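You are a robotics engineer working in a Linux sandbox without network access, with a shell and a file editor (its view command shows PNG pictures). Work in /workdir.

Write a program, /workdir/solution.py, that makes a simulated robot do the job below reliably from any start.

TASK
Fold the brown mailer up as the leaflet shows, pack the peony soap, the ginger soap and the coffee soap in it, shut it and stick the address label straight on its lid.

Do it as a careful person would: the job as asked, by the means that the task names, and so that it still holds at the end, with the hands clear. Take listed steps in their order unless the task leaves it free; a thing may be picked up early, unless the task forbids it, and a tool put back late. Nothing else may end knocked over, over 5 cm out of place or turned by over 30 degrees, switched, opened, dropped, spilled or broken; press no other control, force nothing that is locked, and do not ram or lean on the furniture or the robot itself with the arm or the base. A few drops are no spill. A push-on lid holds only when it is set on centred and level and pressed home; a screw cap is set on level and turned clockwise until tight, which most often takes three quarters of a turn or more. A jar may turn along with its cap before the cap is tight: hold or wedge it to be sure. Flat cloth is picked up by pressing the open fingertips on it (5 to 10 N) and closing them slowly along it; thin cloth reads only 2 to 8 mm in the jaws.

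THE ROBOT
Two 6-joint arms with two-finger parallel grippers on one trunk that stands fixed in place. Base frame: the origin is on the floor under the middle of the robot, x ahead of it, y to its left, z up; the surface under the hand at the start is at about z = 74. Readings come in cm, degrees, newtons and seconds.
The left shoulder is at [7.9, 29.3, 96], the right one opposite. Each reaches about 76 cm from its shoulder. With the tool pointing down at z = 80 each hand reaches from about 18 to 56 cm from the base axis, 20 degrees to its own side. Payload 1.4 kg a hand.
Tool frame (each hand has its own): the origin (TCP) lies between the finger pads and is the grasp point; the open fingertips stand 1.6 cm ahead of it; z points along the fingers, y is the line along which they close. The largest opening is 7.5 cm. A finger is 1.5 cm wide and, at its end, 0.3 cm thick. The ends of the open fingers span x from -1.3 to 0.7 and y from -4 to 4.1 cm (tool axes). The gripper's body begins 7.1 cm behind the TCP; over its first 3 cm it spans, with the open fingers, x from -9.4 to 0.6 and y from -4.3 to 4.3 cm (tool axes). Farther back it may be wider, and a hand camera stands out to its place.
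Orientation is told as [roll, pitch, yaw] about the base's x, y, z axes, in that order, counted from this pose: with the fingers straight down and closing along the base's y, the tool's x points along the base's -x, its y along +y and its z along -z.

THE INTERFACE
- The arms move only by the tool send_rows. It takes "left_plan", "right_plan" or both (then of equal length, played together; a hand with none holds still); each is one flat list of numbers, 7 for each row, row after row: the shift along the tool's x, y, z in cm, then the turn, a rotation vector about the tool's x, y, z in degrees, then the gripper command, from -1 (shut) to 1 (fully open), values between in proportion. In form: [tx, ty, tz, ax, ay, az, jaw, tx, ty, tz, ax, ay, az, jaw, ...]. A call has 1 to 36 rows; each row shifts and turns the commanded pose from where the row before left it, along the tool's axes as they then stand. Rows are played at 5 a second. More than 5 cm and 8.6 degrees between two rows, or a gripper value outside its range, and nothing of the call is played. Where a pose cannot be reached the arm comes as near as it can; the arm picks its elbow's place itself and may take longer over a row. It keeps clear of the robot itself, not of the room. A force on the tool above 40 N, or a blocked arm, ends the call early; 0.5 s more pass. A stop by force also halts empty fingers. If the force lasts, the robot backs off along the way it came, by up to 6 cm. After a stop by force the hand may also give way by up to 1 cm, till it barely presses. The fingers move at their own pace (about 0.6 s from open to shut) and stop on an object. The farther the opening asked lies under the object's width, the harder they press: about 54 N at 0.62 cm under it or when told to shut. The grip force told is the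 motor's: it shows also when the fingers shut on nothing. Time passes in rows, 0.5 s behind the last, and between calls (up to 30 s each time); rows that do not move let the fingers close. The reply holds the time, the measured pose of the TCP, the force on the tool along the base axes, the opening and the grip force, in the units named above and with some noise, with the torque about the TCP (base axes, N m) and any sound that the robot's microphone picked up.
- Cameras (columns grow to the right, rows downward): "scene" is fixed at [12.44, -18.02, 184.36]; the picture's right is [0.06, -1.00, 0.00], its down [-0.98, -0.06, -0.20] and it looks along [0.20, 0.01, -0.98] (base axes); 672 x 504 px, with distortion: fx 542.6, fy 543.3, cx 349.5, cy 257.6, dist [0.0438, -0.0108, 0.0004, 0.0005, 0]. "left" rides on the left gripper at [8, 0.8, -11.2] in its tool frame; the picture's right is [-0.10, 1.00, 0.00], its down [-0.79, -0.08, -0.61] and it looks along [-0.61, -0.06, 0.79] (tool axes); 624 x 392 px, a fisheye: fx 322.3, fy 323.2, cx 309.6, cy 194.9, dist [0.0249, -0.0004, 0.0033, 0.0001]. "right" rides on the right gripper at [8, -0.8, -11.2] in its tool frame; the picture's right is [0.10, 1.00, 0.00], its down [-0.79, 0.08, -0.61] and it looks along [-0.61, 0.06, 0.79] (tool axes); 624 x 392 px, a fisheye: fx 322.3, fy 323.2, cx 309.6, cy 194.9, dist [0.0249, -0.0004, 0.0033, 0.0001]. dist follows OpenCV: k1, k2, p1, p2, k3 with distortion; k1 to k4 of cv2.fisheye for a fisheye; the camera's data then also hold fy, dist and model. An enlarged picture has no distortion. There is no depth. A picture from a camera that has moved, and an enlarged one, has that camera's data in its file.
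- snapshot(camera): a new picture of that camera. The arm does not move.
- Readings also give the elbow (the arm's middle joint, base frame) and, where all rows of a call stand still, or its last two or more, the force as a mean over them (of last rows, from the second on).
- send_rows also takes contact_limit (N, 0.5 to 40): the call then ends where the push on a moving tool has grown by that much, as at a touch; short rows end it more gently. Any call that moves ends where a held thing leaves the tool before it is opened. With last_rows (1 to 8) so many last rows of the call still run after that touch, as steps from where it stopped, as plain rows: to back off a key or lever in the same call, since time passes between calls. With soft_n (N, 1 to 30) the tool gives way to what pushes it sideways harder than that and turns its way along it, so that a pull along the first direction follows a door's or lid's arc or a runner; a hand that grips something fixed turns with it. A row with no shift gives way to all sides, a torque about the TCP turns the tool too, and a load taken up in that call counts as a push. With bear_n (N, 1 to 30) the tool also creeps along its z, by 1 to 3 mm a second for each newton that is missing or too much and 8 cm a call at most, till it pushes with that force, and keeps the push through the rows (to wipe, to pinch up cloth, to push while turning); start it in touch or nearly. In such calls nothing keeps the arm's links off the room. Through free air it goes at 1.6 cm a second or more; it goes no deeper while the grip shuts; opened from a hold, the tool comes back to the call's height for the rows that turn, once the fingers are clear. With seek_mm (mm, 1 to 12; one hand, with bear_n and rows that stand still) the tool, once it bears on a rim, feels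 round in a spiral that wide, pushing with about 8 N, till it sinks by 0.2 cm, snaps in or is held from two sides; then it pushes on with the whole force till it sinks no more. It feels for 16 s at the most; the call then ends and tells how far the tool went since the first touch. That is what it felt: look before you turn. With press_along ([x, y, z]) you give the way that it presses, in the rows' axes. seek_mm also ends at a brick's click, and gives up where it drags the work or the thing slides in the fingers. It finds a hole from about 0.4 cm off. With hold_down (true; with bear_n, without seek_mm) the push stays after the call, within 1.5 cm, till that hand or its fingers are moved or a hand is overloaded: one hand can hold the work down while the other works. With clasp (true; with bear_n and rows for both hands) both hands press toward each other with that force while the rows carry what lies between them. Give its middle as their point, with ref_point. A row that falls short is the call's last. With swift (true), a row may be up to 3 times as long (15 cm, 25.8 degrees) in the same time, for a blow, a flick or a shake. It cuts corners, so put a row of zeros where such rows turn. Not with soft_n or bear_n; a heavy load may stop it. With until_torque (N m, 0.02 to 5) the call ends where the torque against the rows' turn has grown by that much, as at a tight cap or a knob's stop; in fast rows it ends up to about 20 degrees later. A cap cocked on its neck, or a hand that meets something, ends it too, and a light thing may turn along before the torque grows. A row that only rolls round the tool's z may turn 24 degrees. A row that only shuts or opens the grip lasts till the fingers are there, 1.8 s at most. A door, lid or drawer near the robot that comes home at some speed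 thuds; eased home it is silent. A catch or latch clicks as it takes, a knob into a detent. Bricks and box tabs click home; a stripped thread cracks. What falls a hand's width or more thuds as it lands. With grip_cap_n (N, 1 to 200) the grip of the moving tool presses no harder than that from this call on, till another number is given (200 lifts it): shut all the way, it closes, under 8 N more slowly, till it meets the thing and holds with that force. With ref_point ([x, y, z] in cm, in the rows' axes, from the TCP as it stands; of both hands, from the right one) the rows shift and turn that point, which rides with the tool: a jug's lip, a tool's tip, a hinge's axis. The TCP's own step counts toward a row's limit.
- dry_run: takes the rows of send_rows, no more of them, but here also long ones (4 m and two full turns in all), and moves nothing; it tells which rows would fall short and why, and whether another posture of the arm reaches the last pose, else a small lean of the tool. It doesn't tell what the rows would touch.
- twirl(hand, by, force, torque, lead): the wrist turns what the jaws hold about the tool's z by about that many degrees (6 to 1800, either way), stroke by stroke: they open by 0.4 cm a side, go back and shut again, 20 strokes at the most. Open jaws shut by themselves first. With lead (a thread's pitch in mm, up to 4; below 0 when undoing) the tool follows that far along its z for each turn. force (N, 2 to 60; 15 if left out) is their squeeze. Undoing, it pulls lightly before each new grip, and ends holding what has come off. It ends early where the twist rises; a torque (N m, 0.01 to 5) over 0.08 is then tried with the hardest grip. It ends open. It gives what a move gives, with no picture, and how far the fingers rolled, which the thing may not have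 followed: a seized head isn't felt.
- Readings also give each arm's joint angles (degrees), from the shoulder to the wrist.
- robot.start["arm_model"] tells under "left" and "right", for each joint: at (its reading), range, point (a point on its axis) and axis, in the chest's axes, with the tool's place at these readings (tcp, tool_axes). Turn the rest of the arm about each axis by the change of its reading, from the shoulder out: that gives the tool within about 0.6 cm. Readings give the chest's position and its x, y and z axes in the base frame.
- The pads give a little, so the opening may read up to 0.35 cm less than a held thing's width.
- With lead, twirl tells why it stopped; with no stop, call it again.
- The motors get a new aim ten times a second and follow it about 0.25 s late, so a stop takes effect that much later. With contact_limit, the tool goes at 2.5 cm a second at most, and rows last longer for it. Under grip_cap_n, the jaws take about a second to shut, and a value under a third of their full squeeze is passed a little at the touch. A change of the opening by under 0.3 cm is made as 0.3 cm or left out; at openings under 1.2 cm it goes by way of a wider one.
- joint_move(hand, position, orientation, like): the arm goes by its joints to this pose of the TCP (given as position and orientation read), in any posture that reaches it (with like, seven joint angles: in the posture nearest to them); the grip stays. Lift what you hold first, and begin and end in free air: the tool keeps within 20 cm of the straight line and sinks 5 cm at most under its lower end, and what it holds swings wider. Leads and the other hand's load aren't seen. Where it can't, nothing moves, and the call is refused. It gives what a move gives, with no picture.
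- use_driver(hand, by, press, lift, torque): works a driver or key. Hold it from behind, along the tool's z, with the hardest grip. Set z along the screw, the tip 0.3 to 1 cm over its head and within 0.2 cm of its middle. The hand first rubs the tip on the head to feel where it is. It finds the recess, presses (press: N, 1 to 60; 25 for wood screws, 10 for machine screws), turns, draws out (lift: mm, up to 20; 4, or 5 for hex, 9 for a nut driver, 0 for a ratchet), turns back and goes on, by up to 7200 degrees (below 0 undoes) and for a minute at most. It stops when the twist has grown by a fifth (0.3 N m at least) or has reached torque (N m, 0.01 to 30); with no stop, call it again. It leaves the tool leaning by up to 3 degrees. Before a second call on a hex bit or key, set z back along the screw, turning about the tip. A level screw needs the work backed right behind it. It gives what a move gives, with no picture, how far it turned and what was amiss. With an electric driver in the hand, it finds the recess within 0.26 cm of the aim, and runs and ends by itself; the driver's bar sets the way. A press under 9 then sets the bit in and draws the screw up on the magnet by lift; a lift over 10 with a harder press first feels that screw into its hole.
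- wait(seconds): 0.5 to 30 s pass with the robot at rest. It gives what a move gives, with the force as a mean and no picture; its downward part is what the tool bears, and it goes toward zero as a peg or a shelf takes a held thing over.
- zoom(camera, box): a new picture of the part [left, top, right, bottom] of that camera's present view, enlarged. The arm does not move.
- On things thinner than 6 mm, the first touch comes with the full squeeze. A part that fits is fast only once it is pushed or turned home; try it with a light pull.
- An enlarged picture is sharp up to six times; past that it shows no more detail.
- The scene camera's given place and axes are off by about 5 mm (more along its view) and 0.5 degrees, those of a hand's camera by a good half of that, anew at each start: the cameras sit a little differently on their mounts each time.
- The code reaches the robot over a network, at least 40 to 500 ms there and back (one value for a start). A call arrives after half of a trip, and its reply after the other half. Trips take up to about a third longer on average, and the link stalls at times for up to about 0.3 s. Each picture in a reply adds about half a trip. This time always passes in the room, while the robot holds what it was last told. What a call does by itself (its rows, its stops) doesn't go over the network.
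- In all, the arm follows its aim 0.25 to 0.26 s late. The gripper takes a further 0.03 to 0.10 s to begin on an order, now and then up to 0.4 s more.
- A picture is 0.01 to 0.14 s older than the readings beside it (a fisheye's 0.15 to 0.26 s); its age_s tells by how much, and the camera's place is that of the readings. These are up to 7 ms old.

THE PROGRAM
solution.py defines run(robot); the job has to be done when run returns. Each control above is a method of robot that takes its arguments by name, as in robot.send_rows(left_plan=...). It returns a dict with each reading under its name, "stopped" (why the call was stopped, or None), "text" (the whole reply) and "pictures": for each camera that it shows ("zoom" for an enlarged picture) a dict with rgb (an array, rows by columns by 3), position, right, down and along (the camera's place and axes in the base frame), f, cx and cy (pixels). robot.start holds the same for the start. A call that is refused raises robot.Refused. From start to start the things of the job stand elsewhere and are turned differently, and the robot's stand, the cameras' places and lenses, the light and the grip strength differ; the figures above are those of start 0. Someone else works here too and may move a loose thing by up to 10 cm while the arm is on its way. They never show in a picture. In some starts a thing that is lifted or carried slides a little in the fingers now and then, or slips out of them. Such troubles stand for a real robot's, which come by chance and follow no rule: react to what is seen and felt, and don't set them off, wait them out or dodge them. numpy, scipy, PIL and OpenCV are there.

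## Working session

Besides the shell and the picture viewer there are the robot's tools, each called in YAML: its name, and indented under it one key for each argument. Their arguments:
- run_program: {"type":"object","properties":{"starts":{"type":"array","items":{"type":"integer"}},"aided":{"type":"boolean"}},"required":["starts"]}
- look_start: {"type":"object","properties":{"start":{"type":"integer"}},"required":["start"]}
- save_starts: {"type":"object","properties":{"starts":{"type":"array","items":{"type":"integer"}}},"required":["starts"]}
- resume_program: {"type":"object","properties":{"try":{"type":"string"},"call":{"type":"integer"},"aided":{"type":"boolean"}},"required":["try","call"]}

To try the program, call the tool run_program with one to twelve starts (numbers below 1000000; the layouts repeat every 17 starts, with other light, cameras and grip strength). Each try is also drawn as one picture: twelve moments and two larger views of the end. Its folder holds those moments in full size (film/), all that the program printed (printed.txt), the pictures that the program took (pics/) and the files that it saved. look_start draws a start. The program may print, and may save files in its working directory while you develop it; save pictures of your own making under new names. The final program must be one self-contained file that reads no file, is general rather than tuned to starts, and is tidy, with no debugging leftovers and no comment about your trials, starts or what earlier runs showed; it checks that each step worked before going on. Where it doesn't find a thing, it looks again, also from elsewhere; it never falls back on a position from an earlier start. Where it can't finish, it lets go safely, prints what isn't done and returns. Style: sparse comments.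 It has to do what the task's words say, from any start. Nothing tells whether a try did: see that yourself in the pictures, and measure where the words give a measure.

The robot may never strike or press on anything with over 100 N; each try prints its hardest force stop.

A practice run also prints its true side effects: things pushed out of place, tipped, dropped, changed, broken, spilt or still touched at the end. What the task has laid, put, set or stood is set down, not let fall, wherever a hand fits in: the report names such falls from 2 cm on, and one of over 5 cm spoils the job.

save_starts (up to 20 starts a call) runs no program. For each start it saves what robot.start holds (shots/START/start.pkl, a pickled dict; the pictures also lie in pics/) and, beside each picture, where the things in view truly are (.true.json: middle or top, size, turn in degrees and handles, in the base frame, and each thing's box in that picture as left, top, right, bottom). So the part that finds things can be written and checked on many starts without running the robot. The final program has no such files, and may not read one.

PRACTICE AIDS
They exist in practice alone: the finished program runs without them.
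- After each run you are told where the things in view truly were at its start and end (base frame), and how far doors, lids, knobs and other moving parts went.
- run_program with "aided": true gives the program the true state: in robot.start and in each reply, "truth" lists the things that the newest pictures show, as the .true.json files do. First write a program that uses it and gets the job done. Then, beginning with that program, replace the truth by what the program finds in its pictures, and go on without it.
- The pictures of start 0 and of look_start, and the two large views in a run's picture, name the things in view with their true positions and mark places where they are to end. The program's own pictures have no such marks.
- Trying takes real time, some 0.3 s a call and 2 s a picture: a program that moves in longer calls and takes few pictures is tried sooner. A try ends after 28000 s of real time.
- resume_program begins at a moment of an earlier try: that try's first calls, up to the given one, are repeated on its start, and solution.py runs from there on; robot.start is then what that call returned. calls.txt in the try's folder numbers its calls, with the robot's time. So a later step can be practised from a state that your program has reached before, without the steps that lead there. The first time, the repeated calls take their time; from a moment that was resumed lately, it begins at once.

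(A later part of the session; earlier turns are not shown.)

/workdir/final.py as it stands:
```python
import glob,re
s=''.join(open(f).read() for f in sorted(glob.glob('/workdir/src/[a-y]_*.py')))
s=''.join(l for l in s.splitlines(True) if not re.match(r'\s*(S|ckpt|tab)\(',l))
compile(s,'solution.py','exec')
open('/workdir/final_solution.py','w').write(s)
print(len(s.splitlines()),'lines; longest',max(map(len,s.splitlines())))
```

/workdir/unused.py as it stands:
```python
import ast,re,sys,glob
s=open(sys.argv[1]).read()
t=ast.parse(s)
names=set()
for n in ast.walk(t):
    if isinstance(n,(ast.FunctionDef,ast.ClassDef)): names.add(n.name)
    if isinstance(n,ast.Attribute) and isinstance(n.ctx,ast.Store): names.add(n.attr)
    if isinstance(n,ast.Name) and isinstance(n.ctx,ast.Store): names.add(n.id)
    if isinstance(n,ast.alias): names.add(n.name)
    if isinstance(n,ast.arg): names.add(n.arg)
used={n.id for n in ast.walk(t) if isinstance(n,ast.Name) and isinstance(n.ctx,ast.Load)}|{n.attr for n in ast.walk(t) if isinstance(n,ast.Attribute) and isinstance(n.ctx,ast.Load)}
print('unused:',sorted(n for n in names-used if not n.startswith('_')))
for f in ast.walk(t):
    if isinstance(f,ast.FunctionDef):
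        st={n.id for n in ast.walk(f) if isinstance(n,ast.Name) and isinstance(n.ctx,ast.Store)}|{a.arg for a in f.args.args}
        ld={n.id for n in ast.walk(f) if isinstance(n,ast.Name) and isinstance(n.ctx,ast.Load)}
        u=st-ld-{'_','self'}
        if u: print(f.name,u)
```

```bash
cd /workdir && python3 final.py; python3 unused.py final_solution.py; python3 -m py_compile final_solution.py && cp final_solution.py solution.py && diff src_2030/final_solution.py solution.py; awk 'length>130' solution.py | wc -l; mkdir -p src_2315 && cp src/* final_solution.py src_2315/
```

```text
2789 lines; longest 130
unused: ['numpy', 'run']
keys {'way'}
attempt {'way'}
keys {'way'}
attempt {'way'}
keys {'way'}
attempt {'way'}
keys {'way'}
attempt {'way'}
way {'spot'}
315a316
>         self.casts = []
659a661,662
>     TABLE_RED = -0.13
> 
665d667
<         self.warm = (smooth[..., 0] - smooth[..., 2]) / (smooth.sum(axis=2) + 60)
671c673,678
<         red -= np.percentile(red[clear], 10)
---
>         # Each camera's colour cast is taken from the table in its first pictures.
>         casts = arms[source].casts
>         casts.append(np.percentile(red[clear], 10))
>         balanced = smooth * np.float32(np.exp((self.TABLE_RED - np.median(casts[:3])) * vec(0.65, 0, -0.65)))
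>         self.warm = (balanced[..., 0] - balanced[..., 2]) / (balanced.sum(axis=2) + 60)
>         red -= casts[-1]
1043c1050,1051
<     red, green, blue = np.log(np.nanmedian(ends, axis=1) / np.nanpercentile(band, 70, axis=1))
---
>     ends = np.log(np.nanmedian(ends, axis=1))
>     red, green, blue = ends - np.log(np.nanpercentile(band, 70, axis=1))
1048c1056,1058
<     return "peony" if green < min(red, blue) - 0.03 and green < -0.08 else None
---
>     pink = green < blue - 0.03 or ends[2] > ends[1] - 0.22
>     return "peony" if pink and green < min(red, 0) - 0.08 else None
> 
1049a1060,1061
> def find_soaps(view, image, where, known=()):
>     """For each soap that a picture shows at one of the given spots: how well it fits, and its spot.
1051,1052c1063,1064
< def find_soaps(view, image, where):
<     """For each soap that a picture shows at one of the given spots: how well it fits, and its spot."""
---
>     Where a shadow spoils its colour, a soap is told by the known pairs of kind and spot.
>     """
1063c1075,1076
<         kind = soap_kind(view, spot, height)
---
>         lying_there = (kind for kind, place in known if fit > 0.6 and norm(place[:2] - spot[:2]) < 2.5)
>         kind = soap_kind(view, spot, height) or next(lying_there, None)
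1071c1084
<     white, dark = signed((view.glare + 0.25) / 0.7), signed(np.minimum(-view.glare / 0.4, (0.13 - view.warm) / 0.08))
---
>     white, dark = signed((view.glare + 0.25) / 0.7), signed(np.minimum(-view.glare / 0.4, (0.14 - view.warm) / 0.08))
1370c1383
<     for k, step in enumerate(SURVEY):
---
>     for k, step in enumerate(SURVEY + [lifted(step, vec(-3, 5, 3)) for step in SURVEY]):
1401a1415
> MOVE_COST = 9.0
1435,1436c1449,1450
< def plan(job, tasks, stuck):
<     """A spot for the mailer for each task, with room to spare and few moves. The first is None if it can stay."""
---
> def plan(job, tasks, stuck, toll):
>     """A spot for the mailer for each task, with room to spare and few moves, and whether to move now, which costs toll."""
1444c1458,1459
<         moving = (apart > 0) * (9 + 0.15 * apart) + covered[len(task.shape)] * ((apart > 0) | (task is tasks[0]))
---
>         moving = (apart > 0) * ((toll if task is tasks[0] else MOVE_COST) + 0.15 * apart)
>         moving += covered[len(task.shape)] * ((apart > 0) | (task is tasks[0]))
1697c1712
<     found = find_soaps(view, view.without(job.place, job.angles), spots_round(spot, 13.2, 1.2, 90, 15))
---
>     found = find_soaps(view, view.without(job.place, job.angles), spots_round(spot, 13.2, 1.2, 90, 15), job.soaps.items())
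1806,1808c1821,1823
<     stuck = set()
<     for _ in range(20):
<         places, moving = plan(job, tasks, stuck)
---
>     stuck, lead, toll = set(), np.zeros(3), MOVE_COST
>     for _ in range(30):
>         places, moving = plan(job, tasks, stuck, toll)
1828c1843,1848
<             (clasp_box if job.angles["lid"] > TUCKED else carry_box if job.locked else slide_blank)(job, route)
---
>             shift = clasp_box if job.angles["lid"] > TUCKED else carry_box if job.locked else slide_blank
>             shift(job, route + np.linspace(0, lead, len(route)))
>             miss = places[0] - spot_of(job.place)
>             # After a near miss, aim off by it and be less ready to move again.
>             if norm(miss * (1, 1, 0.3)) < 2:
>                 lead, toll = np.clip(lead + 0.8 * miss, (-1, -1, -3), (1, 1, 3)), 1.6 * toll
1833c1853
<     """Whether a picture shows a soap's paper band, paler than the card, at its place in the box."""
---
>     """Whether a picture shows a soap's paper band, printed and paler than the card, at its place in the box."""
1835,1838c1855,1860
<     band = spots((-0.7, 2.3, 0.3), (-1.8, 1.8, 0.3), (2.3, 2.3, 1)) + SLOTS[kind] * EY
<     wall = spots((HALF_X, HALF_X, 1), (-8, 8, 1), (3, 6, 1))
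<     band, wall = (view.values(np.log(rgb[..., 0] / rgb[..., 2]), apply(job.place, points)) for points in (band, wall))
<     return np.mean(band < np.nanmedian(wall) - 0.25) > 0.3
---
>     red = np.log(rgb[..., 0] / rgb[..., 2])
>     ink = cv2.morphologyEx(cv2.GaussianBlur(view.light, (0, 0), 0.8), cv2.MORPH_BLACKHAT, np.ones((9, 9)))
>     band = apply(job.place, spots((-0.7, 2.3, 0.3), (-1.8, 1.8, 0.3), (2.3, 2.3, 1)) + SLOTS[kind] * EY)
>     wall = apply(job.place, spots((HALF_X, HALF_X, 1), (-8, 8, 1), (3, 6, 1)))
>     pale = view.values(red, band) < np.nanmedian(view.values(red, wall)) - 0.25
>     return pale.mean() > 0.3 and np.mean(view.values(ink, band) > 0.05) > 0.2
1895c1917,1918
<         if slot_filled(job, job.views[0], kind) or not search_soap(job, kind) and kept:
---
>         seen = slot_filled(job, job.views[0], kind)
>         if seen and kept or not search_soap(job, kind) and (seen or kept):
0
```

run_program:
  starts: [82,84,89,76,77,78,79,80,81,83]
  aided: false

```text
start 82: the program ran to its end; ended at 602 s after 256 calls; force stops 0; side effects: none; picture: runs/102_start82/film.png
truly, at the start (base frame, cm): brown mailer middle [46.9, 9.3, 74.1], turned -67.0 degrees; peony soap middle [70.5, 37.5, 75.0], turned 160.0 degrees; brown mailer inside top [47.3, 9.5, 74.3], turned -67.0 degrees; ginger soap middle [57.1, 38.4, 75.0], turned 2.0 degrees; coffee soap middle [46.6, 37.9, 75.0], turned -8.0 degrees; address label middle [43.8, -19.2, 81.6], turned -123.0 degrees; brown mailer front wall middle [38.4, 5.6, 74.1], turned to 0.0 degrees (shut 90.0, open 0.0); brown mailer right front ear middle [43.7, -6.4, 74.1], turned to -0.0 degrees (shut 90.0, open 0.0); brown mailer left front ear middle [33.3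, 17.7, 74.1], turned to -0.0 degrees (shut 90.0, open 0.0); brown mailer right outer wall middle [52.6, -3.7, 74.1], turned to -0.0 degrees (shut 90.0, open 0.0); label feeder middle [48.3, -22.1, 77.7], turned -123.0 degrees; brown mailer right wall top middle [54.1, -7.2, 74.1], turned to 0.0 degrees (shut 90.0, open 0.0); brown mailer left outer wall middle [41.2, 22.4, 74.1], turned to -0.0 degrees (shut 90.0, open 0.0); brown mailer right inner wall middle [55.5, -10.5, 74.1], turned to 0.0 degrees (shut 90.0, open 0.0); brown mailer left wall top middle [39.7, 25.8, 74.1], turned to 0.0 degrees (shut 90.0, open 0.0); brown mailer left inner wall middle [38.3, 29.2, 74.1], turned to 0.0 degrees (shut 90.0, open 0.0)
truly, at the end (base frame, cm): brown mailer middle [45.3, 11.8, 74.2], turned -78.0 degrees; peony soap middle [70.5, 37.5, 75.0], turned 160.0 degrees; brown mailer inside top [45.6, 11.9, 74.3], turned -78.0 degrees; ginger soap middle [61.3, 41.5, 75.0], turned -31.0 degrees; coffee soap middle [49.2, 42.1, 75.0], turned -16.0 degrees; address label middle [43.8, -19.2, 81.6], turned -123.0 degrees; brown mailer left front ear middle [39.7, 21.2, 77.5], turned to 92.9 degrees (shut 90.0, open 0.0); brown mailer right front ear middle [43.8, -1.1, 77.5], turned to 45.1 degrees (shut 90.0, open 0.0); brown mailer right inner wall middle [49.8, -9.0, 75.5], turned to 23.7 degrees (shut 90.0, open 0.0); brown mailer right wall top middle [49.1, -5.7, 74.2], turned to 0.6 degrees (shut 90.0, open 0.0); brown mailer left outer wall middle [42.2, 25.8, 74.2], turned to 0.0 degrees (shut 90.0, open 0.0); brown mailer front wall middle [39.3, 10.5, 77.5], turned to 87.1 degrees (shut 90.0, open 0.0); brown mailer right outer wall middle [48.3, -2.1, 74.2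], turned to 0.0 degrees (shut 90.0, open 0.0); brown mailer left wall top middle [41.4, 29.4, 74.2], turned to 0.2 degrees (shut 90.0, open 0.0); brown mailer left inner wall middle [40.7, 32.7, 75.5], turned to 22.6 degrees (shut 90.0, open 0.0); label feeder middle [48.3, -22.1, 77.7], turned -123.0 degrees
truly, parts that move: brown mailer front wall turns from 90 (shut) to 0 (open) degrees: 0 at the start, 0 to 161.4 on the way, 87.1 at the end; brown mailer right front ear turns from 90 (shut) to 0 (open) degrees: -0 at the start, -77.2 to 59.4 on the way, 45.1 at the end; brown mailer left front ear turns from 90 (shut) to 0 (open) degrees: -0 at the start, -77.2 to 172 on the way, 92.9 at the end; brown mailer right outer wall turns from 90 (shut) to 0 (open) degrees: -0 at the start, -0.1 to 0.2 on the way, 0 at the end; brown mailer right wall top turns from 90 (shut) to 0 (open) degrees: 0 at the start, -0.7 to 2.6 on the way, 0.6 at the end; brown mailer left outer wall turns from 90 (shut) to 0 (open) degrees: -0 at the start, -0.1 to 0.2 on the way, 0 at the end; brown mailer right inner wall turns from 90 (shut) to 0 (open) degrees: 0 at the start, 0 to 57 on the way, 23.7 at the end; brown mailer left wall top turns from 90 (shut) to 0 (open) degrees: 0 at the start, -0.7 to 3.9 on the way, 0.2 at the end
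Stopped: the right front ear would not stay in.
Not done: folding the mailer, packing the peony soap, packing the ginger soap, packing the coffee soap, shutting the lid, sticking the label on.

start 84: the program ran to its end; ended at 887 s after 403 calls; force stops 0; side effects: none; picture: runs/102_start84/film.png
truly, at the start (base frame, cm): brown mailer middle [30.5, -0.2, 74.1], turned -80.0 degrees; peony soap middle [24.8, 36.3, 75.0], turned 98.0 degrees; brown mailer inside top [30.9, -0.2, 74.3], turned -80.0 degrees; ginger soap middle [34.5, 35.4, 75.0], turned 77.0 degrees; coffee soap middle [53.5, 26.9, 75.0], turned 57.0 degrees; address label middle [43.5, -31.3, 81.6], turned -95.0 degrees; brown mailer front wall middle [21.3, -1.8, 74.1], turned to 0.0 degrees (shut 90.0, open 0.0); brown mailer right front ear middle [23.7, -14.7, 74.1], turned to -0.0 degrees (shut 90.0, open 0.0); brown mailer left inner wall middle [26.8, 21.1, 74.1], turned to 0.0 degrees (shut 90.0, open 0.0); brown mailer right outer wall middle [32.9, -14.3, 74.1], turned to -0.0 degrees (shut 90.0, open 0.0); brown mailer back wall middle [39.7, 1.4, 74.1], turned to -0.0 degrees (shut 90.0, open 0.0); brown mailer left back ear middle [37.3, 14.3, 74.1], turned to 0.0 degrees (shut 90.0, open 0.0); brown mailer left wall top middle [27.4, 17.5, 74.1], turned to 0.0 degrees (shut 90.0, open 0.0); brown mailer left front ear middle [19.2, 11.2, 74.1], turned to -0.0 degrees (shut 90.0, open 0.0); brown mailer left outer wall middle [28.1, 13.8, 74.1], turned to -0.0 degrees (shut 90.0, open 0.0); brown mailer right wall top middle [33.5, -17.9, 74.1], turned to 0.0 degrees (shut 90.0, open 0.0)
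truly, at the end (base frame, cm): address label middle [38.3, -0.4, 80.9], turned -94.0 degrees; foot bung middle [29.0, -45.5, 75.7], turned -90.0 degrees; foot bung middle [38.5, -45.5, 75.7], turned -90.0 degrees; label feeder middle [48.8, -31.7, 77.7], turned -95.0 degrees; mould pipe middle [29.0, -55.0, 79.5], turned 0.0 degrees; mould pipe middle [38.5, -55.0, 79.5], turned 0.0 degrees; foot bung middle [48.0, -45.5, 75.7], turned -90.0 degrees; brown mailer left wall top middle [38.9, 11.0, 81.0], turned to 88.2 degrees (shut 90.0, open 0.0); brown mailer right wall top middle [37.7, -10.1, 81.0], turned to 87.6 degrees (shut 90.0, open 0.0); brown mailer left outer wall middle [38.9, 11.3, 77.6], turned to 89.6 degrees (shut 90.0, open 0.0); brown mailer right outer wall middle [37.6, -10.4, 77.6], turned to 89.6 degrees (shut 90.0, open 0.0); mould pipe middle [48.0, -55.0, 79.5], turned 0.0 degrees; brown mailer left inner wall middle [38.8, 10.6, 77.6], turned to 91.2 degrees (shut 90.0, open 0.0); brown mailer right lid wing middle [37.9, -8.7, 78.2], turned to 103.2 degrees (shut 90.0, open 0.0); leaflet middle [67.9, -37.5, 87.3], turned -90.0 degrees; brown mailer lid middle [38.3, 0.4, 80.7], turned to 91.5 degrees (shut 90.0, open 0.0)
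truly, parts that move: brown mailer front wall turns from 90 (shut) to 0 (open) degrees: 0 at the start, 0 to 161.4 on the way, 89.4 at the end; brown mailer right front ear turns from 90 (shut) to 0 (open) degrees: -0 at the start, -77.5 to 172 on the way, 89.5 at the end; brown mailer left inner wall turns from 90 (shut) to 0 (open) degrees: 0 at the start, 0 to 123.6 on the way, 91.2 at the end; brown mailer right outer wall turns from 90 (shut) to 0 (open) degrees: -0 at the start, -0.1 to 90.5 on the way, 89.6 at the end; brown mailer back wall turns from 90 (shut) to 0 (open) degrees: -0 at the start, -0.1 to 91.1 on the way, 90.8 at the end; brown mailer left back ear turns from 90 (shut) to 0 (open) degrees: 0 at the start, 0 to 172 on the way, 89.5 at the end; brown mailer left wall top turns from 90 (shut) to 0 (open) degrees: 0 at the start, -0.8 to 90.8 on the way, 88.2 at the end; brown mailer left front ear turns from 90 (shut) to 0 (open) degrees: -0 at the start, -77.5 to 172 on the way, 89.5 at the end
The mailer is folded, packed, shut and labelled.

start 89: the program ran to its end; ended at 883 s after 415 calls; force stops 0; side effects: none; picture: runs/102_start89/film.png
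truly, at the start (base frame, cm): brown mailer middle [42.6, 8.1, 74.1], turned -72.0 degrees; peony soap middle [34.9, 39.2, 75.0], turned -101.0 degrees; brown mailer inside top [43.0, 8.3, 74.3], turned -72.0 degrees; ginger soap middle [45.6, 38.6, 75.0], turned 83.0 degrees; coffee soap middle [60.7, 37.3, 75.0], turned -105.0 degrees; address label middle [54.9, -25.2, 81.6], turned -90.0 degrees; brown mailer right front ear middle [38.1, -7.2, 74.1], turned to -0.0 degrees (shut 90.0, open 0.0); brown mailer front wall middle [33.8, 5.2, 74.1], turned to 0.0 degrees (shut 90.0, open 0.0); brown mailer left wall top middle [36.9, 25.2, 74.1], turned to 0.0 degrees (shut 90.0, open 0.0); brown mailer left inner wall middle [35.8, 28.7, 74.1], turned to 0.0 degrees (shut 90.0, open 0.0); brown mailer left outer wall middle [38.1, 21.6, 74.1], turned to -0.0 degrees (shut 90.0, open 0.0); brown mailer left front ear middle [29.8, 17.7, 74.1], turned to -0.0 degrees (shut 90.0, open 0.0); brown mailer left back ear middle [47.2, 23.5, 74.1], turned to 0.0 degrees (shut 90.0, open 0.0); brown mailer right outer wall middle [47.1, -5.4, 74.1], turned to -0.0 degrees (shut 90.0, open 0.0); brown mailer right wall top middle [48.3, -8.9, 74.1], turned to 0.0 degrees (shut 90.0, open 0.0); brown mailer right inner wall middle [49.5, -12.4, 74.1], turned to 0.0 degrees (shut 90.0, open 0.0)
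truly, at the end (base frame, cm): address label middle [37.2, 3.5, 80.9], turned -95.0 degrees; foot bung middle [39.0, -40.5, 75.7], turned -90.0 degrees; mould pipe middle [39.0, -50.0, 79.5], turned 0.0 degrees; brown mailer left wall top middle [38.1, 15.0, 81.0], turned to 88.6 degrees (shut 90.0, open 0.0); foot bung middle [48.5, -40.5, 75.7], turned -90.0 degrees; brown mailer left outer wall middle [38.1, 15.3, 77.6], turned to 89.6 degrees (shut 90.0, open 0.0); brown mailer left inner wall middle [38.1, 14.6, 77.6], turned to 90.8 degrees (shut 90.0, open 0.0); mould pipe middle [48.5, -50.0, 79.5], turned 0.0 degrees; brown mailer left lid wing middle [38.2, 13.6, 78.3], turned to 103.1 degrees (shut 90.0, open 0.0); brown mailer right wall top middle [36.9, -6.0, 81.0], turned to 87.8 degrees (shut 90.0, open 0.0); foot bung middle [58.0, -40.5, 75.7], turned -90.0 degrees; brown mailer right outer wall middle [36.8, -6.3, 77.6], turned to 89.6 degrees (shut 90.0, open 0.0); mould pipe middle [58.0, -50.0, 79.5], turned 0.0 degrees; brown mailer lid middle [37.5, 4.5, 80.7], turned to 91.4 degrees (shut 90.0, open 0.0); label feeder middle [60.3, -25.2, 77.7], turned -90.0 degrees; brown mailer front wall middle [31.6, 4.9, 77.5], turned to 89.4 degrees (shut 90.0, open 0.0)
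truly, parts that move: brown mailer right front ear turns from 90 (shut) to 0 (open) degrees: -0 at the start, -78.2 to 172 on the way, 89.5 at the end; brown mailer front wall turns from 90 (shut) to 0 (open) degrees: 0 at the start, 0 to 161.5 on the way, 89.4 at the end; brown mailer left wall top turns from 90 (shut) to 0 (open) degrees: 0 at the start, -0.6 to 91.3 on the way, 88.6 at the end; brown mailer left inner wall turns from 90 (shut) to 0 (open) degrees: 0 at the start, 0 to 122.2 on the way, 90.8 at the end; brown mailer left outer wall turns from 90 (shut) to 0 (open) degrees: -0 at the start, -0.1 to 90.4 on the way, 89.6 at the end; brown mailer left front ear turns from 90 (shut) to 0 (open) degrees: -0 at the start, -78.2 to 172 on the way, 89.5 at the end; brown mailer left back ear turns from 90 (shut) to 0 (open) degrees: 0 at the start, 0 to 172 on the way, 89.5 at the end; brown mailer right outer wall turns from 90 (shut) to 0 (open) degrees: -0 at the start, -0.1 to 90.4 on the way, 89.6 at the end
The mailer is folded, packed, shut and labelled.

start 76: the program ran to its end; ended at 826 s after 383 calls; force stops 0; side effects: none; picture: runs/102_start76/film.png
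truly, at the start (base frame, cm): brown mailer middle [39.4, 5.7, 74.1], turned -99.0 degrees; peony soap middle [44.2, 40.5, 75.0], turned 66.0 degrees; brown mailer inside top [39.8, 5.6, 74.3], turned -99.0 degrees; ginger soap middle [57.9, 41.8, 75.0], turned -166.0 degrees; coffee soap middle [57.9, 31.6, 75.0], turned -27.0 degrees; address label middle [44.3, -26.5, 81.6], turned -109.0 degrees; brown mailer right front ear middle [28.2, -5.7, 74.1], turned to -0.0 degrees (shut 90.0, open 0.0); brown mailer right outer wall middle [37.1, -8.3, 74.1], turned to -0.0 degrees (shut 90.0, open 0.0); brown mailer front wall middle [30.3, 7.2, 74.1], turned to -0.0 degrees (shut 90.0, open 0.0); brown mailer right wall top middle [36.4, -12.0, 74.1], turned to 0.0 degrees (shut 90.0, open 0.0); brown mailer right inner wall middle [35.8, -15.7, 74.1], turned to 0.0 degrees (shut 90.0, open 0.0); brown mailer right back ear middle [46.3, -8.8, 74.1], turned to 0.0 degrees (shut 90.0, open 0.0); brown mailer left front ear middle [32.5, 20.2, 74.1], turned to -0.0 degrees (shut 90.0, open 0.0); brown mailer left wall top middle [42.4, 23.4, 74.1], turned to 0.0 degrees (shut 90.0, open 0.0); brown mailer left inner wall middle [43.0, 27.1, 74.1], turned to 0.0 degrees (shut 90.0, open 0.0); brown mailer left outer wall middle [41.8, 19.8, 74.1], turned to -0.0 degrees (shut 90.0, open 0.0)
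truly, at the end (base frame, cm): address label middle [37.3, 0.8, 80.9], turned -92.0 degrees; foot bung middle [39.0, -40.5, 75.7], turned -90.0 degrees; mould pipe middle [39.0, -50.0, 79.5], turned 0.0 degrees; label feeder middle [49.3, -28.3, 77.7], turned -109.0 degrees; foot bung middle [48.5, -40.5, 75.7], turned -90.0 degrees; brown mailer left wall top middle [37.1, 12.3, 81.0], turned to 90.0 degrees (shut 90.0, open 0.0); mould pipe middle [48.5, -50.0, 79.5], turned 0.0 degrees; brown mailer left outer wall middle [37.1, 12.6, 77.6], turned to 89.6 degrees (shut 90.0, open 0.0); brown mailer left inner wall middle [37.1, 11.9, 77.6], turned to 89.4 degrees (shut 90.0, open 0.0); brown mailer right wall top middle [36.9, -8.8, 81.0], turned to 89.6 degrees (shut 90.0, open 0.0); brown mailer right outer wall middle [36.9, -9.1, 77.6], turned to 89.6 degrees (shut 90.0, open 0.0); brown mailer right lid wing middle [37.0, -7.4, 78.2], turned to 103.1 degrees (shut 90.0, open 0.0); foot bung middle [58.0, -40.5, 75.7], turned -90.0 degrees; mould pipe middle [58.0, -50.0, 79.5], turned 0.0 degrees; brown mailer lid middle [37.1, 1.7, 80.7], turned to 91.5 degrees (shut 90.0, open 0.0); brown mailer front wall middle [31.1, 1.8, 77.5], turned to 89.4 degrees (shut 90.0, open 0.0)
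truly, parts that move: brown mailer right front ear turns from 90 (shut) to 0 (open) degrees: -0 at the start, -78.6 to 172 on the way, 89.5 at the end; brown mailer right outer wall turns from 90 (shut) to 0 (open) degrees: -0 at the start, -0.1 to 90.4 on the way, 89.6 at the end; brown mailer front wall turns from 90 (shut) to 0 (open) degrees: -0 at the start, -0 to 161.6 on the way, 89.4 at the end; brown mailer right wall top turns from 90 (shut) to 0 (open) degrees: 0 at the start, -0.6 to 91.1 on the way, 89.6 at the end; brown mailer right inner wall turns from 90 (shut) to 0 (open) degrees: 0 at the start, -0.1 to 124.8 on the way, 89.8 at the end; brown mailer right back ear turns from 90 (shut) to 0 (open) degrees: 0 at the start, 0 to 172 on the way, 89.5 at the end; brown mailer left front ear turns from 90 (shut) to 0 (open) degrees: -0 at the start, -78.6 to 172 on the way, 89.5 at the end; brown mailer left wall top turns from 90 (shut) to 0 (open) degrees: 0 at the start, -0.4 to 93.6 on the way, 90 at the end
The mailer is folded, packed, shut and labelled.

start 77: the program ran to its end; ended at 1084 s after 434 calls; force stops 0; side effects: none; picture: runs/102_start77/film.png
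truly, at the start (base frame, cm): brown mailer middle [30.9, 1.0, 74.1], turned -87.0 degrees; peony soap middle [27.5, 32.4, 75.0], turned -133.0 degrees; brown mailer inside top [31.3, 1.0, 74.3], turned -87.0 degrees; ginger soap middle [39.4, 35.6, 75.0], turned -137.0 degrees; coffee soap middle [51.0, 26.0, 75.0], turned 31.0 degrees; address label middle [43.1, -24.7, 81.6], turned -127.0 degrees; brown mailer left inner wall middle [29.8, 22.7, 74.1], turned to 0.0 degrees (shut 90.0, open 0.0); brown mailer front wall middle [21.6, 0.6, 74.1], turned to -0.0 degrees (shut 90.0, open 0.0); brown mailer left wall top middle [30.0, 19.0, 74.1], turned to 0.0 degrees (shut 90.0, open 0.0); brown mailer right front ear middle [22.3, -12.5, 74.1], turned to -0.0 degrees (shut 90.0, open 0.0); brown mailer left outer wall middle [30.2, 15.3, 74.1], turned to -0.0 degrees (shut 90.0, open 0.0); brown mailer right outer wall middle [31.5, -13.2, 74.1], turned to -0.0 degrees (shut 90.0, open 0.0); brown mailer right wall top middle [31.7, -16.9, 74.1], turned to 0.0 degrees (shut 90.0, open 0.0); brown mailer left back ear middle [39.4, 14.6, 74.1], turned to 0.0 degrees (shut 90.0, open 0.0); brown mailer back wall middle [40.2, 1.5, 74.1], turned to -0.0 degrees (shut 90.0, open 0.0); brown mailer left front ear middle [21.1, 13.7, 74.1], turned to -0.0 degrees (shut 90.0, open 0.0)
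truly, at the end (base frame, cm): address label middle [37.0, 1.7, 80.9], turned -90.0 degrees; foot bung middle [29.0, -45.5, 75.7], turned -90.0 degrees; foot bung middle [38.5, -45.5, 75.7], turned -90.0 degrees; label feeder middle [47.3, -27.9, 77.7], turned -127.0 degrees; brown mailer left wall top middle [36.5, 12.8, 81.0], turned to 90.1 degrees (shut 90.0, open 0.0); mould pipe middle [29.0, -55.0, 79.5], turned 0.0 degrees; mould pipe middle [38.5, -55.0, 79.5], turned 0.0 degrees; foot bung middle [48.0, -45.5, 75.7], turned -90.0 degrees; brown mailer left outer wall middle [36.5, 13.1, 77.6], turned to 89.6 degrees (shut 90.0, open 0.0); brown mailer left inner wall middle [36.5, 12.4, 77.6], turned to 89.3 degrees (shut 90.0, open 0.0); brown mailer right wall top middle [37.0, -8.3, 81.0], turned to 88.3 degrees (shut 90.0, open 0.0); mould pipe middle [48.0, -55.0, 79.5], turned 0.0 degrees; brown mailer right outer wall middle [37.0, -8.6, 77.6], turned to 89.6 degrees (shut 90.0, open 0.0); brown mailer right inner wall middle [37.0, -7.9, 77.6], turned to 91.1 degrees (shut 90.0, open 0.0); brown mailer right lid wing middle [37.1, -6.9, 78.2], turned to 103.2 degrees (shut 90.0, open 0.0); brown mailer lid middle [36.8, 2.3, 80.7], turned to 91.5 degrees (shut 90.0, open 0.0)
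truly, parts that move: brown mailer left inner wall turns from 90 (shut) to 0 (open) degrees: 0 at the start, 0 to 124.9 on the way, 89.3 at the end; brown mailer front wall turns from 90 (shut) to 0 (open) degrees: -0 at the start, -0 to 161.6 on the way, 89.4 at the end; brown mailer left wall top turns from 90 (shut) to 0 (open) degrees: 0 at the start, -0.7 to 92.3 on the way, 90.1 at the end; brown mailer right front ear turns from 90 (shut) to 0 (open) degrees: -0 at the start, -78.5 to 172 on the way, 89.5 at the end; brown mailer left outer wall turns from 90 (shut) to 0 (open) degrees: -0 at the start, -0.1 to 90.5 on the way, 89.6 at the end; brown mailer right outer wall turns from 90 (shut) to 0 (open) degrees: -0 at the start, -0.1 to 90.4 on the way, 89.6 at the end; brown mailer right wall top turns from 90 (shut) to 0 (open) degrees: 0 at the start, -0.5 to 90 on the way, 88.3 at the end; brown mailer left back ear turns from 90 (shut) to 0 (open) degrees: 0 at the start, 0 to 172 on the way, 89.5 at the end
The mailer is folded, packed, shut and labelled.

start 78: the program ran to its end; ended at 847 s after 409 calls; force stops 0; side effects: none; picture: runs/102_start78/film.png
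truly, at the start (base frame, cm): brown mailer middle [37.3, -3.3, 74.1], turned -107.0 degrees; peony soap middle [35.1, 31.4, 75.0], turned -165.0 degrees; brown mailer inside top [37.7, -3.4, 74.3], turned -107.0 degrees; ginger soap middle [59.8, 26.1, 75.0], turned -124.0 degrees; coffee soap middle [49.0, 29.2, 75.0], turned -1.0 degrees; address label middle [38.6, -40.0, 81.6], turned -86.0 degrees; brown mailer right outer wall middle [33.2, -16.9, 74.1], turned to -0.0 degrees (shut 90.0, open 0.0); brown mailer left inner wall middle [43.5, 17.4, 74.1], turned to 0.0 degrees (shut 90.0, open 0.0); brown mailer right front ear middle [24.7, -13.2, 74.1], turned to -0.0 degrees (shut 90.0, open 0.0); brown mailer front wall middle [28.4, -0.6, 74.1], turned to 0.0 degrees (shut 90.0, open 0.0); brown mailer left wall top middle [42.5, 13.9, 74.1], turned to 0.0 degrees (shut 90.0, open 0.0); brown mailer left front ear middle [32.3, 11.9, 74.1], turned to -0.0 degrees (shut 90.0, open 0.0); brown mailer right wall top middle [32.1, -20.5, 74.1], turned to 0.0 degrees (shut 90.0, open 0.0); brown mailer left outer wall middle [41.4, 10.3, 74.1], turned to -0.0 degrees (shut 90.0, open 0.0); brown mailer right back ear middle [42.3, -18.5, 74.1], turned to 0.0 degrees (shut 90.0, open 0.0); brown mailer back wall middle [46.2, -6.0, 74.1], turned to -0.0 degrees (shut 90.0, open 0.0)
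truly, at the end (base frame, cm): address label middle [37.1, -1.6, 80.9], turned -93.0 degrees; label feeder middle [43.9, -39.7, 77.7], turned -86.0 degrees; foot bung middle [34.0, -50.5, 75.7], turned -90.0 degrees; brown mailer right wall top middle [36.5, -10.7, 81.0], turned to 88.2 degrees (shut 90.0, open 0.0); foot bung middle [43.5, -50.5, 75.7], turned -90.0 degrees; brown mailer left wall top middle [38.1, 10.3, 81.0], turned to 88.3 degrees (shut 90.0, open 0.0); brown mailer right outer wall middle [36.5, -11.1, 77.6], turned to 89.6 degrees (shut 90.0, open 0.0); brown mailer left outer wall middle [38.1, 10.6, 77.6], turned to 89.6 degrees (shut 90.0, open 0.0); mould pipe middle [34.0, -60.0, 79.5], turned 0.0 degrees; brown mailer right lid wing middle [36.8, -9.3, 78.2], turned to 103.0 degrees (shut 90.0, open 0.0); brown mailer left inner wall middle [38.1, 9.9, 77.6], turned to 91.1 degrees (shut 90.0, open 0.0); mould pipe middle [43.5, -60.0, 79.5], turned 0.0 degrees; foot bung middle [53.0, -50.5, 75.7], turned -90.0 degrees; mould pipe middle [53.0, -60.0, 79.5], turned 0.0 degrees; brown mailer lid middle [37.4, -0.2, 80.7], turned to 91.5 degrees (shut 90.0, open 0.0); leaflet middle [68.1, -41.7, 87.3], turned -90.0 degrees
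truly, parts that move: brown mailer right outer wall turns from 90 (shut) to 0 (open) degrees: -0 at the start, -0.1 to 90.4 on the way, 89.6 at the end; brown mailer left inner wall turns from 90 (shut) to 0 (open) degrees: 0 at the start, 0 to 124.5 on the way, 91.1 at the end; brown mailer right front ear turns from 90 (shut) to 0 (open) degrees: -0 at the start, -78.7 to 172 on the way, 89.5 at the end; brown mailer front wall turns from 90 (shut) to 0 (open) degrees: 0 at the start, 0 to 161.7 on the way, 89.4 at the end; brown mailer left wall top turns from 90 (shut) to 0 (open) degrees: 0 at the start, -0.7 to 90.9 on the way, 88.3 at the end; brown mailer left front ear turns from 90 (shut) to 0 (open) degrees: -0 at the start, -78.7 to 172 on the way, 89.5 at the end; brown mailer right wall top turns from 90 (shut) to 0 (open) degrees: 0 at the start, -0.8 to 90.6 on the way, 88.2 at the end; brown mailer left outer wall turns from 90 (shut) to 0 (open) degrees: -0 at the start, -0.1 to 90.5 on the way, 89.6 at the end
The mailer is folded, packed, shut and labelled.

start 79: the program ran to its end; ended at 1006 s after 424 calls; force stops 0; side effects: none; picture: runs/102_start79/film.png
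truly, at the start (base frame, cm): brown mailer middle [41.2, 9.8, 74.1], turned -70.0 degrees; peony soap middle [31.4, 40.9, 75.0], turned 93.0 degrees; brown mailer inside top [41.6, 10.0, 74.3], turned -70.0 degrees; ginger soap middle [40.7, 41.7, 75.0], turned -159.0 degrees; coffee soap middle [52.2, 36.3, 75.0], turned 139.0 degrees; address label middle [36.9, -25.9, 81.6], turned -107.0 degrees; brown mailer left inner wall middle [33.7, 30.1, 74.1], turned to 0.0 degrees (shut 90.0, open 0.0); brown mailer left wall top middle [34.9, 26.7, 74.1], turned to 0.0 degrees (shut 90.0, open 0.0); brown mailer left outer wall middle [36.3, 23.2, 74.1], turned to -0.0 degrees (shut 90.0, open 0.0); brown mailer front wall middle [32.5, 6.6, 74.1], turned to 0.0 degrees (shut 90.0, open 0.0); brown mailer left back ear middle [45.2, 25.3, 74.1], turned to 0.0 degrees (shut 90.0, open 0.0); brown mailer right front ear middle [37.2, -5.7, 74.1], turned to -0.0 degrees (shut 90.0, open 0.0); brown mailer left front ear middle [28.1, 18.9, 74.1], turned to -0.0 degrees (shut 90.0, open 0.0); brown mailer left lid wing middle [54.3, 27.7, 74.1], turned to 0.0 degrees (shut 90.0, open 0.0); brown mailer right outer wall middle [46.2, -3.5, 74.1], turned to -0.0 degrees (shut 90.0, open 0.0); brown mailer right wall top middle [47.5, -7.0, 74.1], turned to 0.0 degrees (shut 90.0, open 0.0)
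truly, at the end (base frame, cm): address label middle [36.1, 0.5, 80.9], turned -89.0 degrees; foot bung middle [34.0, -40.5, 75.7], turned -90.0 degrees; label feeder middle [41.9, -27.5, 77.7], turned -107.0 degrees; mould pipe middle [34.0, -50.0, 79.5], turned 0.0 degrees; foot bung middle [43.5, -40.5, 75.7], turned -90.0 degrees; mould pipe middle [43.5, -50.0, 79.5], turned 0.0 degrees; brown mailer left wall top middle [35.9, 12.4, 81.0], turned to 89.8 degrees (shut 90.0, open 0.0); brown mailer left outer wall middle [35.9, 12.7, 77.6], turned to 89.6 degrees (shut 90.0, open 0.0); brown mailer left inner wall middle [35.9, 12.0, 77.6], turned to 89.6 degrees (shut 90.0, open 0.0); foot bung middle [53.0, -40.5, 75.7], turned -90.0 degrees; brown mailer left lid wing middle [36.1, 11.0, 78.3], turned to 103.1 degrees (shut 90.0, open 0.0); brown mailer right wall top middle [36.7, -8.7, 81.0], turned to 87.9 degrees (shut 90.0, open 0.0); mould pipe middle [53.0, -50.0, 79.5], turned 0.0 degrees; brown mailer right outer wall middle [36.7, -9.0, 77.6], turned to 89.6 degrees (shut 90.0, open 0.0); brown mailer right lid wing middle [36.8, -7.3, 78.2], turned to 103.1 degrees (shut 90.0, open 0.0); brown mailer lid middle [36.3, 1.9, 80.7], turned to 91.5 degrees (shut 90.0, open 0.0)
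truly, parts that move: brown mailer left inner wall turns from 90 (shut) to 0 (open) degrees: 0 at the start, 0 to 123.1 on the way, 89.6 at the end; brown mailer left wall top turns from 90 (shut) to 0 (open) degrees: 0 at the start, -0.5 to 91.9 on the way, 89.8 at the end; brown mailer left outer wall turns from 90 (shut) to 0 (open) degrees: -0 at the start, -0.1 to 91 on the way, 89.6 at the end; brown mailer front wall turns from 90 (shut) to 0 (open) degrees: 0 at the start, 0 to 161.6 on the way, 89.4 at the end; brown mailer left back ear turns from 90 (shut) to 0 (open) degrees: 0 at the start, 0 to 172 on the way, 89.5 at the end; brown mailer right front ear turns from 90 (shut) to 0 (open) degrees: -0 at the start, -78.5 to 172 on the way, 89.5 at the end; brown mailer left front ear turns from 90 (shut) to 0 (open) degrees: -0 at the start, -78.5 to 172 on the way, 89.6 at the end; brown mailer left lid wing turns from 90 (shut) to 0 (open) degrees: 0 at the start, 0 to 172 on the way, 103.1 at the end
The mailer is folded, packed, shut and labelled.

start 80: the program ran to its end; ended at 937 s after 438 calls; force stops 0; side effects: none; picture: runs/102_start80/film.png
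truly, at the start (base frame, cm): brown mailer middle [38.4, 1.1, 74.1], turned -108.0 degrees; peony soap middle [57.4, 18.6, 75.0], turned -162.0 degrees; brown mailer inside top [38.8, 1.0, 74.3], turned -108.0 degrees; ginger soap middle [27.5, 31.8, 75.0], turned -122.0 degrees; coffee soap middle [41.7, 30.3, 75.0], turned 89.0 degrees; address label middle [38.3, -39.4, 81.6], turned -68.0 degrees; brown mailer left front ear middle [33.7, 16.4, 74.1], turned to -0.0 degrees (shut 90.0, open 0.0); brown mailer left wall top middle [43.9, 18.2, 74.1], turned to 0.0 degrees (shut 90.0, open 0.0); brown mailer left outer wall middle [42.7, 14.6, 74.1], turned to -0.0 degrees (shut 90.0, open 0.0); brown mailer left inner wall middle [45.0, 21.7, 74.1], turned to 0.0 degrees (shut 90.0, open 0.0); brown mailer right front ear middle [25.6, -8.6, 74.1], turned to -0.0 degrees (shut 90.0, open 0.0); brown mailer front wall middle [29.5, 3.9, 74.1], turned to 0.0 degrees (shut 90.0, open 0.0); brown mailer right outer wall middle [34.0, -12.5, 74.1], turned to -0.0 degrees (shut 90.0, open 0.0); brown mailer right wall top middle [32.9, -16.0, 74.1], turned to 0.0 degrees (shut 90.0, open 0.0); brown mailer right inner wall middle [31.8, -19.5, 74.1], turned to 0.0 degrees (shut 90.0, open 0.0); brown mailer left back ear middle [51.1, 10.8, 74.1], turned to 0.0 degrees (shut 90.0, open 0.0)
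truly, at the end (base frame, cm): address label middle [35.8, -5.3, 80.9], turned -98.0 degrees; label feeder middle [43.2, -37.6, 77.7], turned -66.0 degrees; brown mailer right wall top middle [34.3, -14.4, 81.0], turned to 89.6 degrees (shut 90.0, open 0.0); foot bung middle [29.0, -50.5, 75.7], turned -90.0 degrees; foot bung middle [38.5, -50.5, 75.7], turned -90.0 degrees; brown mailer right outer wall middle [34.2, -14.7, 77.6], turned to 89.6 degrees (shut 90.0, open 0.0); brown mailer right lid wing middle [34.6, -13.0, 78.2], turned to 103.1 degrees (shut 90.0, open 0.0); foot bung middle [48.0, -50.5, 75.7], turned -90.0 degrees; mould pipe middle [29.0, -60.0, 79.5], turned 0.0 degrees; mould pipe middle [38.5, -60.0, 79.5], turned 0.0 degrees; brown mailer left wall top middle [37.1, 6.5, 81.0], turned to 90.0 degrees (shut 90.0, open 0.0); brown mailer lid middle [35.7, -4.0, 80.7], turned to 91.5 degrees (shut 90.0, open 0.0); brown mailer left inner wall middle [37.0, 6.1, 77.6], turned to 89.4 degrees (shut 90.0, open 0.0); mould pipe middle [48.0, -60.0, 79.5], turned 0.0 degrees; leaflet middle [64.4, -42.1, 87.3], turned -86.0 degrees; brown mailer back wall middle [41.5, -4.7, 77.6], turned to 90.8 degrees (shut 90.0, open 0.0)
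truly, parts that move: brown mailer left front ear turns from 90 (shut) to 0 (open) degrees: -0 at the start, -78.1 to 172 on the way, 89.5 at the end; brown mailer left wall top turns from 90 (shut) to 0 (open) degrees: 0 at the start, -0.7 to 92.2 on the way, 90 at the end; brown mailer left outer wall turns from 90 (shut) to 0 (open) degrees: -0 at the start, -0.1 to 90.7 on the way, 89.6 at the end; brown mailer left inner wall turns from 90 (shut) to 0 (open) degrees: 0 at the start, 0 to 121.4 on the way, 89.4 at the end; brown mailer right front ear turns from 90 (shut) to 0 (open) degrees: -0 at the start, -78.1 to 172 on the way, 89.5 at the end; brown mailer front wall turns from 90 (shut) to 0 (open) degrees: 0 at the start, 0 to 161.5 on the way, 89.4 at the end; brown mailer right outer wall turns from 90 (shut) to 0 (open) degrees: -0 at the start, -0.1 to 90.5 on the way, 89.6 at the end; brown mailer right wall top turns from 90 (shut) to 0 (open) degrees: 0 at the start, -0.7 to 91.8 on the way, 89.6 at the end
The mailer is folded, packed, shut and labelled.

start 81: the program ran to its end; ended at 993 s after 431 calls; force stops 0; side effects: none; picture: runs/102_start81/film.png
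truly, at the start (base frame, cm): brown mailer middle [42.4, 3.3, 74.1], turned -75.0 degrees; peony soap middle [66.4, 29.5, 75.0], turned 13.0 degrees; brown mailer inside top [42.8, 3.4, 74.3], turned -75.0 degrees; ginger soap middle [53.5, 40.2, 75.0], turned 91.0 degrees; coffee soap middle [34.2, 31.4, 75.0], turned -123.0 degrees; address label middle [50.8, -28.0, 81.6], turned -70.0 degrees; brown mailer left inner wall middle [36.8, 24.2, 74.1], turned to 0.0 degrees (shut 90.0, open 0.0); brown mailer left wall top middle [37.7, 20.7, 74.1], turned to 0.0 degrees (shut 90.0, open 0.0); brown mailer left outer wall middle [38.7, 17.1, 74.1], turned to -0.0 degrees (shut 90.0, open 0.0); brown mailer left front ear middle [30.2, 13.6, 74.2], turned to -0.0 degrees (shut 90.0, open 0.0); brown mailer left back ear middle [47.9, 18.4, 74.1], turned to 0.0 degrees (shut 90.0, open 0.0); brown mailer front wall middle [33.5, 0.9, 74.1], turned to 0.0 degrees (shut 90.0, open 0.0); brown mailer right front ear middle [37.0, -11.8, 74.1], turned to 0.0 degrees (shut 90.0, open 0.0); brown mailer left lid wing middle [57.1, 19.9, 74.1], turned to 0.0 degrees (shut 90.0, open 0.0); brown mailer right outer wall middle [46.1, -10.5, 74.1], turned to 0.0 degrees (shut 90.0, open 0.0); brown mailer right wall top middle [47.1, -14.1, 74.2], turned to 0.0 degrees (shut 90.0, open 0.0)
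truly, at the end (base frame, cm): brown mailer inside top [39.9, 1.9, 74.3], turned -88.0 degrees; address label middle [39.5, 1.0, 80.9], turned -90.0 degrees; foot bung middle [39.0, -40.5, 75.7], turned -90.0 degrees; mould pipe middle [39.0, -50.0, 79.5], turned 0.0 degrees; foot bung middle [48.5, -40.5, 75.7], turned -90.0 degrees; brown mailer left wall top middle [39.2, 12.4, 81.0], turned to 87.6 degrees (shut 90.0, open 0.0); mould pipe middle [48.5, -50.0, 79.5], turned 0.0 degrees; brown mailer left outer wall middle [39.2, 12.8, 77.6], turned to 89.6 degrees (shut 90.0, open 0.0); brown mailer left inner wall middle [39.2, 12.1, 77.6], turned to 91.8 degrees (shut 90.0, open 0.0); brown mailer right wall top middle [39.9, -8.6, 81.0], turned to 87.3 degrees (shut 90.0, open 0.0); label feeder middle [55.8, -26.3, 77.7], turned -70.0 degrees; brown mailer right outer wall middle [39.9, -8.9, 77.6], turned to 89.6 degrees (shut 90.0, open 0.0); foot bung middle [58.0, -40.5, 75.7], turned -90.0 degrees; brown mailer right lid wing middle [39.9, -7.2, 78.2], turned to 103.1 degrees (shut 90.0, open 0.0); mould pipe middle [58.0, -50.0, 79.5], turned 0.0 degrees; brown mailer lid middle [39.6, 1.9, 80.7], turned to 91.5 degrees (shut 90.0, open 0.0)
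truly, parts that move: brown mailer left inner wall turns from 90 (shut) to 0 (open) degrees: 0 at the start, 0 to 125.2 on the way, 91.8 at the end; brown mailer left wall top turns from 90 (shut) to 0 (open) degrees: 0 at the start, -0.8 to 90.4 on the way, 87.6 at the end; brown mailer left outer wall turns from 90 (shut) to 0 (open) degrees: -0 at the start, -0.1 to 90.4 on the way, 89.6 at the end; brown mailer left front ear turns from 90 (shut) to 0 (open) degrees: -0 at the start, -78.4 to 172 on the way, 89.8 at the end; brown mailer left back ear turns from 90 (shut) to 0 (open) degrees: 0 at the start, 0 to 172 on the way, 89.9 at the end; brown mailer front wall turns from 90 (shut) to 0 (open) degrees: 0 at the start, 0 to 161.5 on the way, 89.4 at the end; brown mailer right front ear turns from 90 (shut) to 0 (open) degrees: 0 at the start, -78.4 to 172 on the way, 89.9 at the end; brown mailer left lid wing turns from 90 (shut) to 0 (open) degrees: 0 at the start, 0 to 172 on the way, 103 at the end
The mailer is folded, packed, shut and labelled.

start 83: the program ran to its end; ended at 958 s after 426 calls; force stops 0; side effects: none; picture: runs/102_start83/film.png
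truly, at the start (base frame, cm): brown mailer middle [44.3, 7.0, 74.1], turned -69.0 degrees; peony soap middle [31.3, 34.3, 75.0], turned -138.0 degrees; brown mailer inside top [44.7, 7.1, 74.3], turned -69.0 degrees; ginger soap middle [48.1, 38.3, 75.0], turned -103.0 degrees; coffee soap middle [59.6, 33.8, 75.0], turned 108.0 degrees; address label middle [36.0, -26.1, 81.6], turned -95.0 degrees; mould pipe middle [34.0, -50.0, 79.5], turned 0.0 degrees; foot bung middle [34.0, -40.5, 75.7], turned -90.0 degrees; mould pipe middle [43.5, -50.0, 79.5], turned 0.0 degrees; foot bung middle [43.5, -40.5, 75.7], turned -90.0 degrees; label feeder middle [41.2, -26.6, 77.7], turned -95.0 degrees; mould pipe middle [53.0, -50.0, 79.5], turned 0.0 degrees; foot bung middle [53.0, -40.5, 75.7], turned -90.0 degrees; pull knob middle [31.5, -65.0, 75.1], turned 0.0 degrees; pull knob middle [31.5, -71.0, 75.1], turned 0.0 degrees; brown mailer right front ear middle [40.6, -8.6, 74.1], turned to -0.0 degrees (shut 90.0, open 0.0)
truly, at the end (base frame, cm): brown mailer middle [36.4, 0.8, 74.1], turned -85.0 degrees; address label middle [36.8, -0.6, 80.9], turned -87.0 degrees; foot bung middle [34.0, -40.5, 75.7], turned -90.0 degrees; label feeder middle [41.2, -26.6, 77.7], turned -95.0 degrees; mould pipe middle [34.0, -50.0, 79.5], turned 0.0 degrees; foot bung middle [43.5, -40.5, 75.7], turned -90.0 degrees; mould pipe middle [43.5, -50.0, 79.5], turned 0.0 degrees; brown mailer left wall top middle [35.6, 11.3, 81.0], turned to 90.2 degrees (shut 90.0, open 0.0); brown mailer right wall top middle [37.3, -9.7, 81.0], turned to 88.2 degrees (shut 90.0, open 0.0); brown mailer left outer wall middle [35.6, 11.6, 77.6], turned to 89.6 degrees (shut 90.0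, open 0.0); foot bung middle [53.0, -40.5, 75.7], turned -90.0 degrees; brown mailer left inner wall middle [35.6, 10.9, 77.6], turned to 89.2 degrees (shut 90.0, open 0.0); mould pipe middle [53.0, -50.0, 79.5], turned 0.0 degrees; brown mailer right front ear middle [34.0, -10.0, 77.4], turned to 89.5 degrees (shut 90.0, open 0.0); brown mailer right outer wall middle [37.3, -10.0, 77.6], turned to 89.6 degrees (shut 90.0, open 0.0); brown mailer right inner wall middle [37.2, -9.3, 77.6], turned to 91.2 degrees (shut 90.0, open 0.0)
truly, parts that move: brown mailer right front ear turns from 90 (shut) to 0 (open) degrees: -0 at the start, -78.4 to 172 on the way, 89.5 at the end; brown mailer left front ear turns from 90 (shut) to 0 (open) degrees: -0 at the start, -78.4 to 172 on the way, 89.5 at the end; brown mailer left outer wall turns from 90 (shut) to 0 (open) degrees: -0 at the start, -0.1 to 90.5 on the way, 89.6 at the end; brown mailer left wall top turns from 90 (shut) to 0 (open) degrees: 0 at the start, -0.7 to 93.9 on the way, 90.2 at the end; brown mailer left inner wall turns from 90 (shut) to 0 (open) degrees: 0 at the start, 0 to 124.5 on the way, 89.2 at the end; brown mailer front wall turns from 90 (shut) to 0 (open) degrees: 0 at the start, 0 to 161.6 on the way, 89.4 at the end; brown mailer left back ear turns from 90 (shut) to 0 (open) degrees: 0 at the start, 0 to 172 on the way, 89.5 at the end; brown mailer right wall top turns from 90 (shut) to 0 (open) degrees: 0 at the start, -0.3 to 89.9 on the way, 88.2 at the end
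The mailer is folded, packed, shut and labelled.
```

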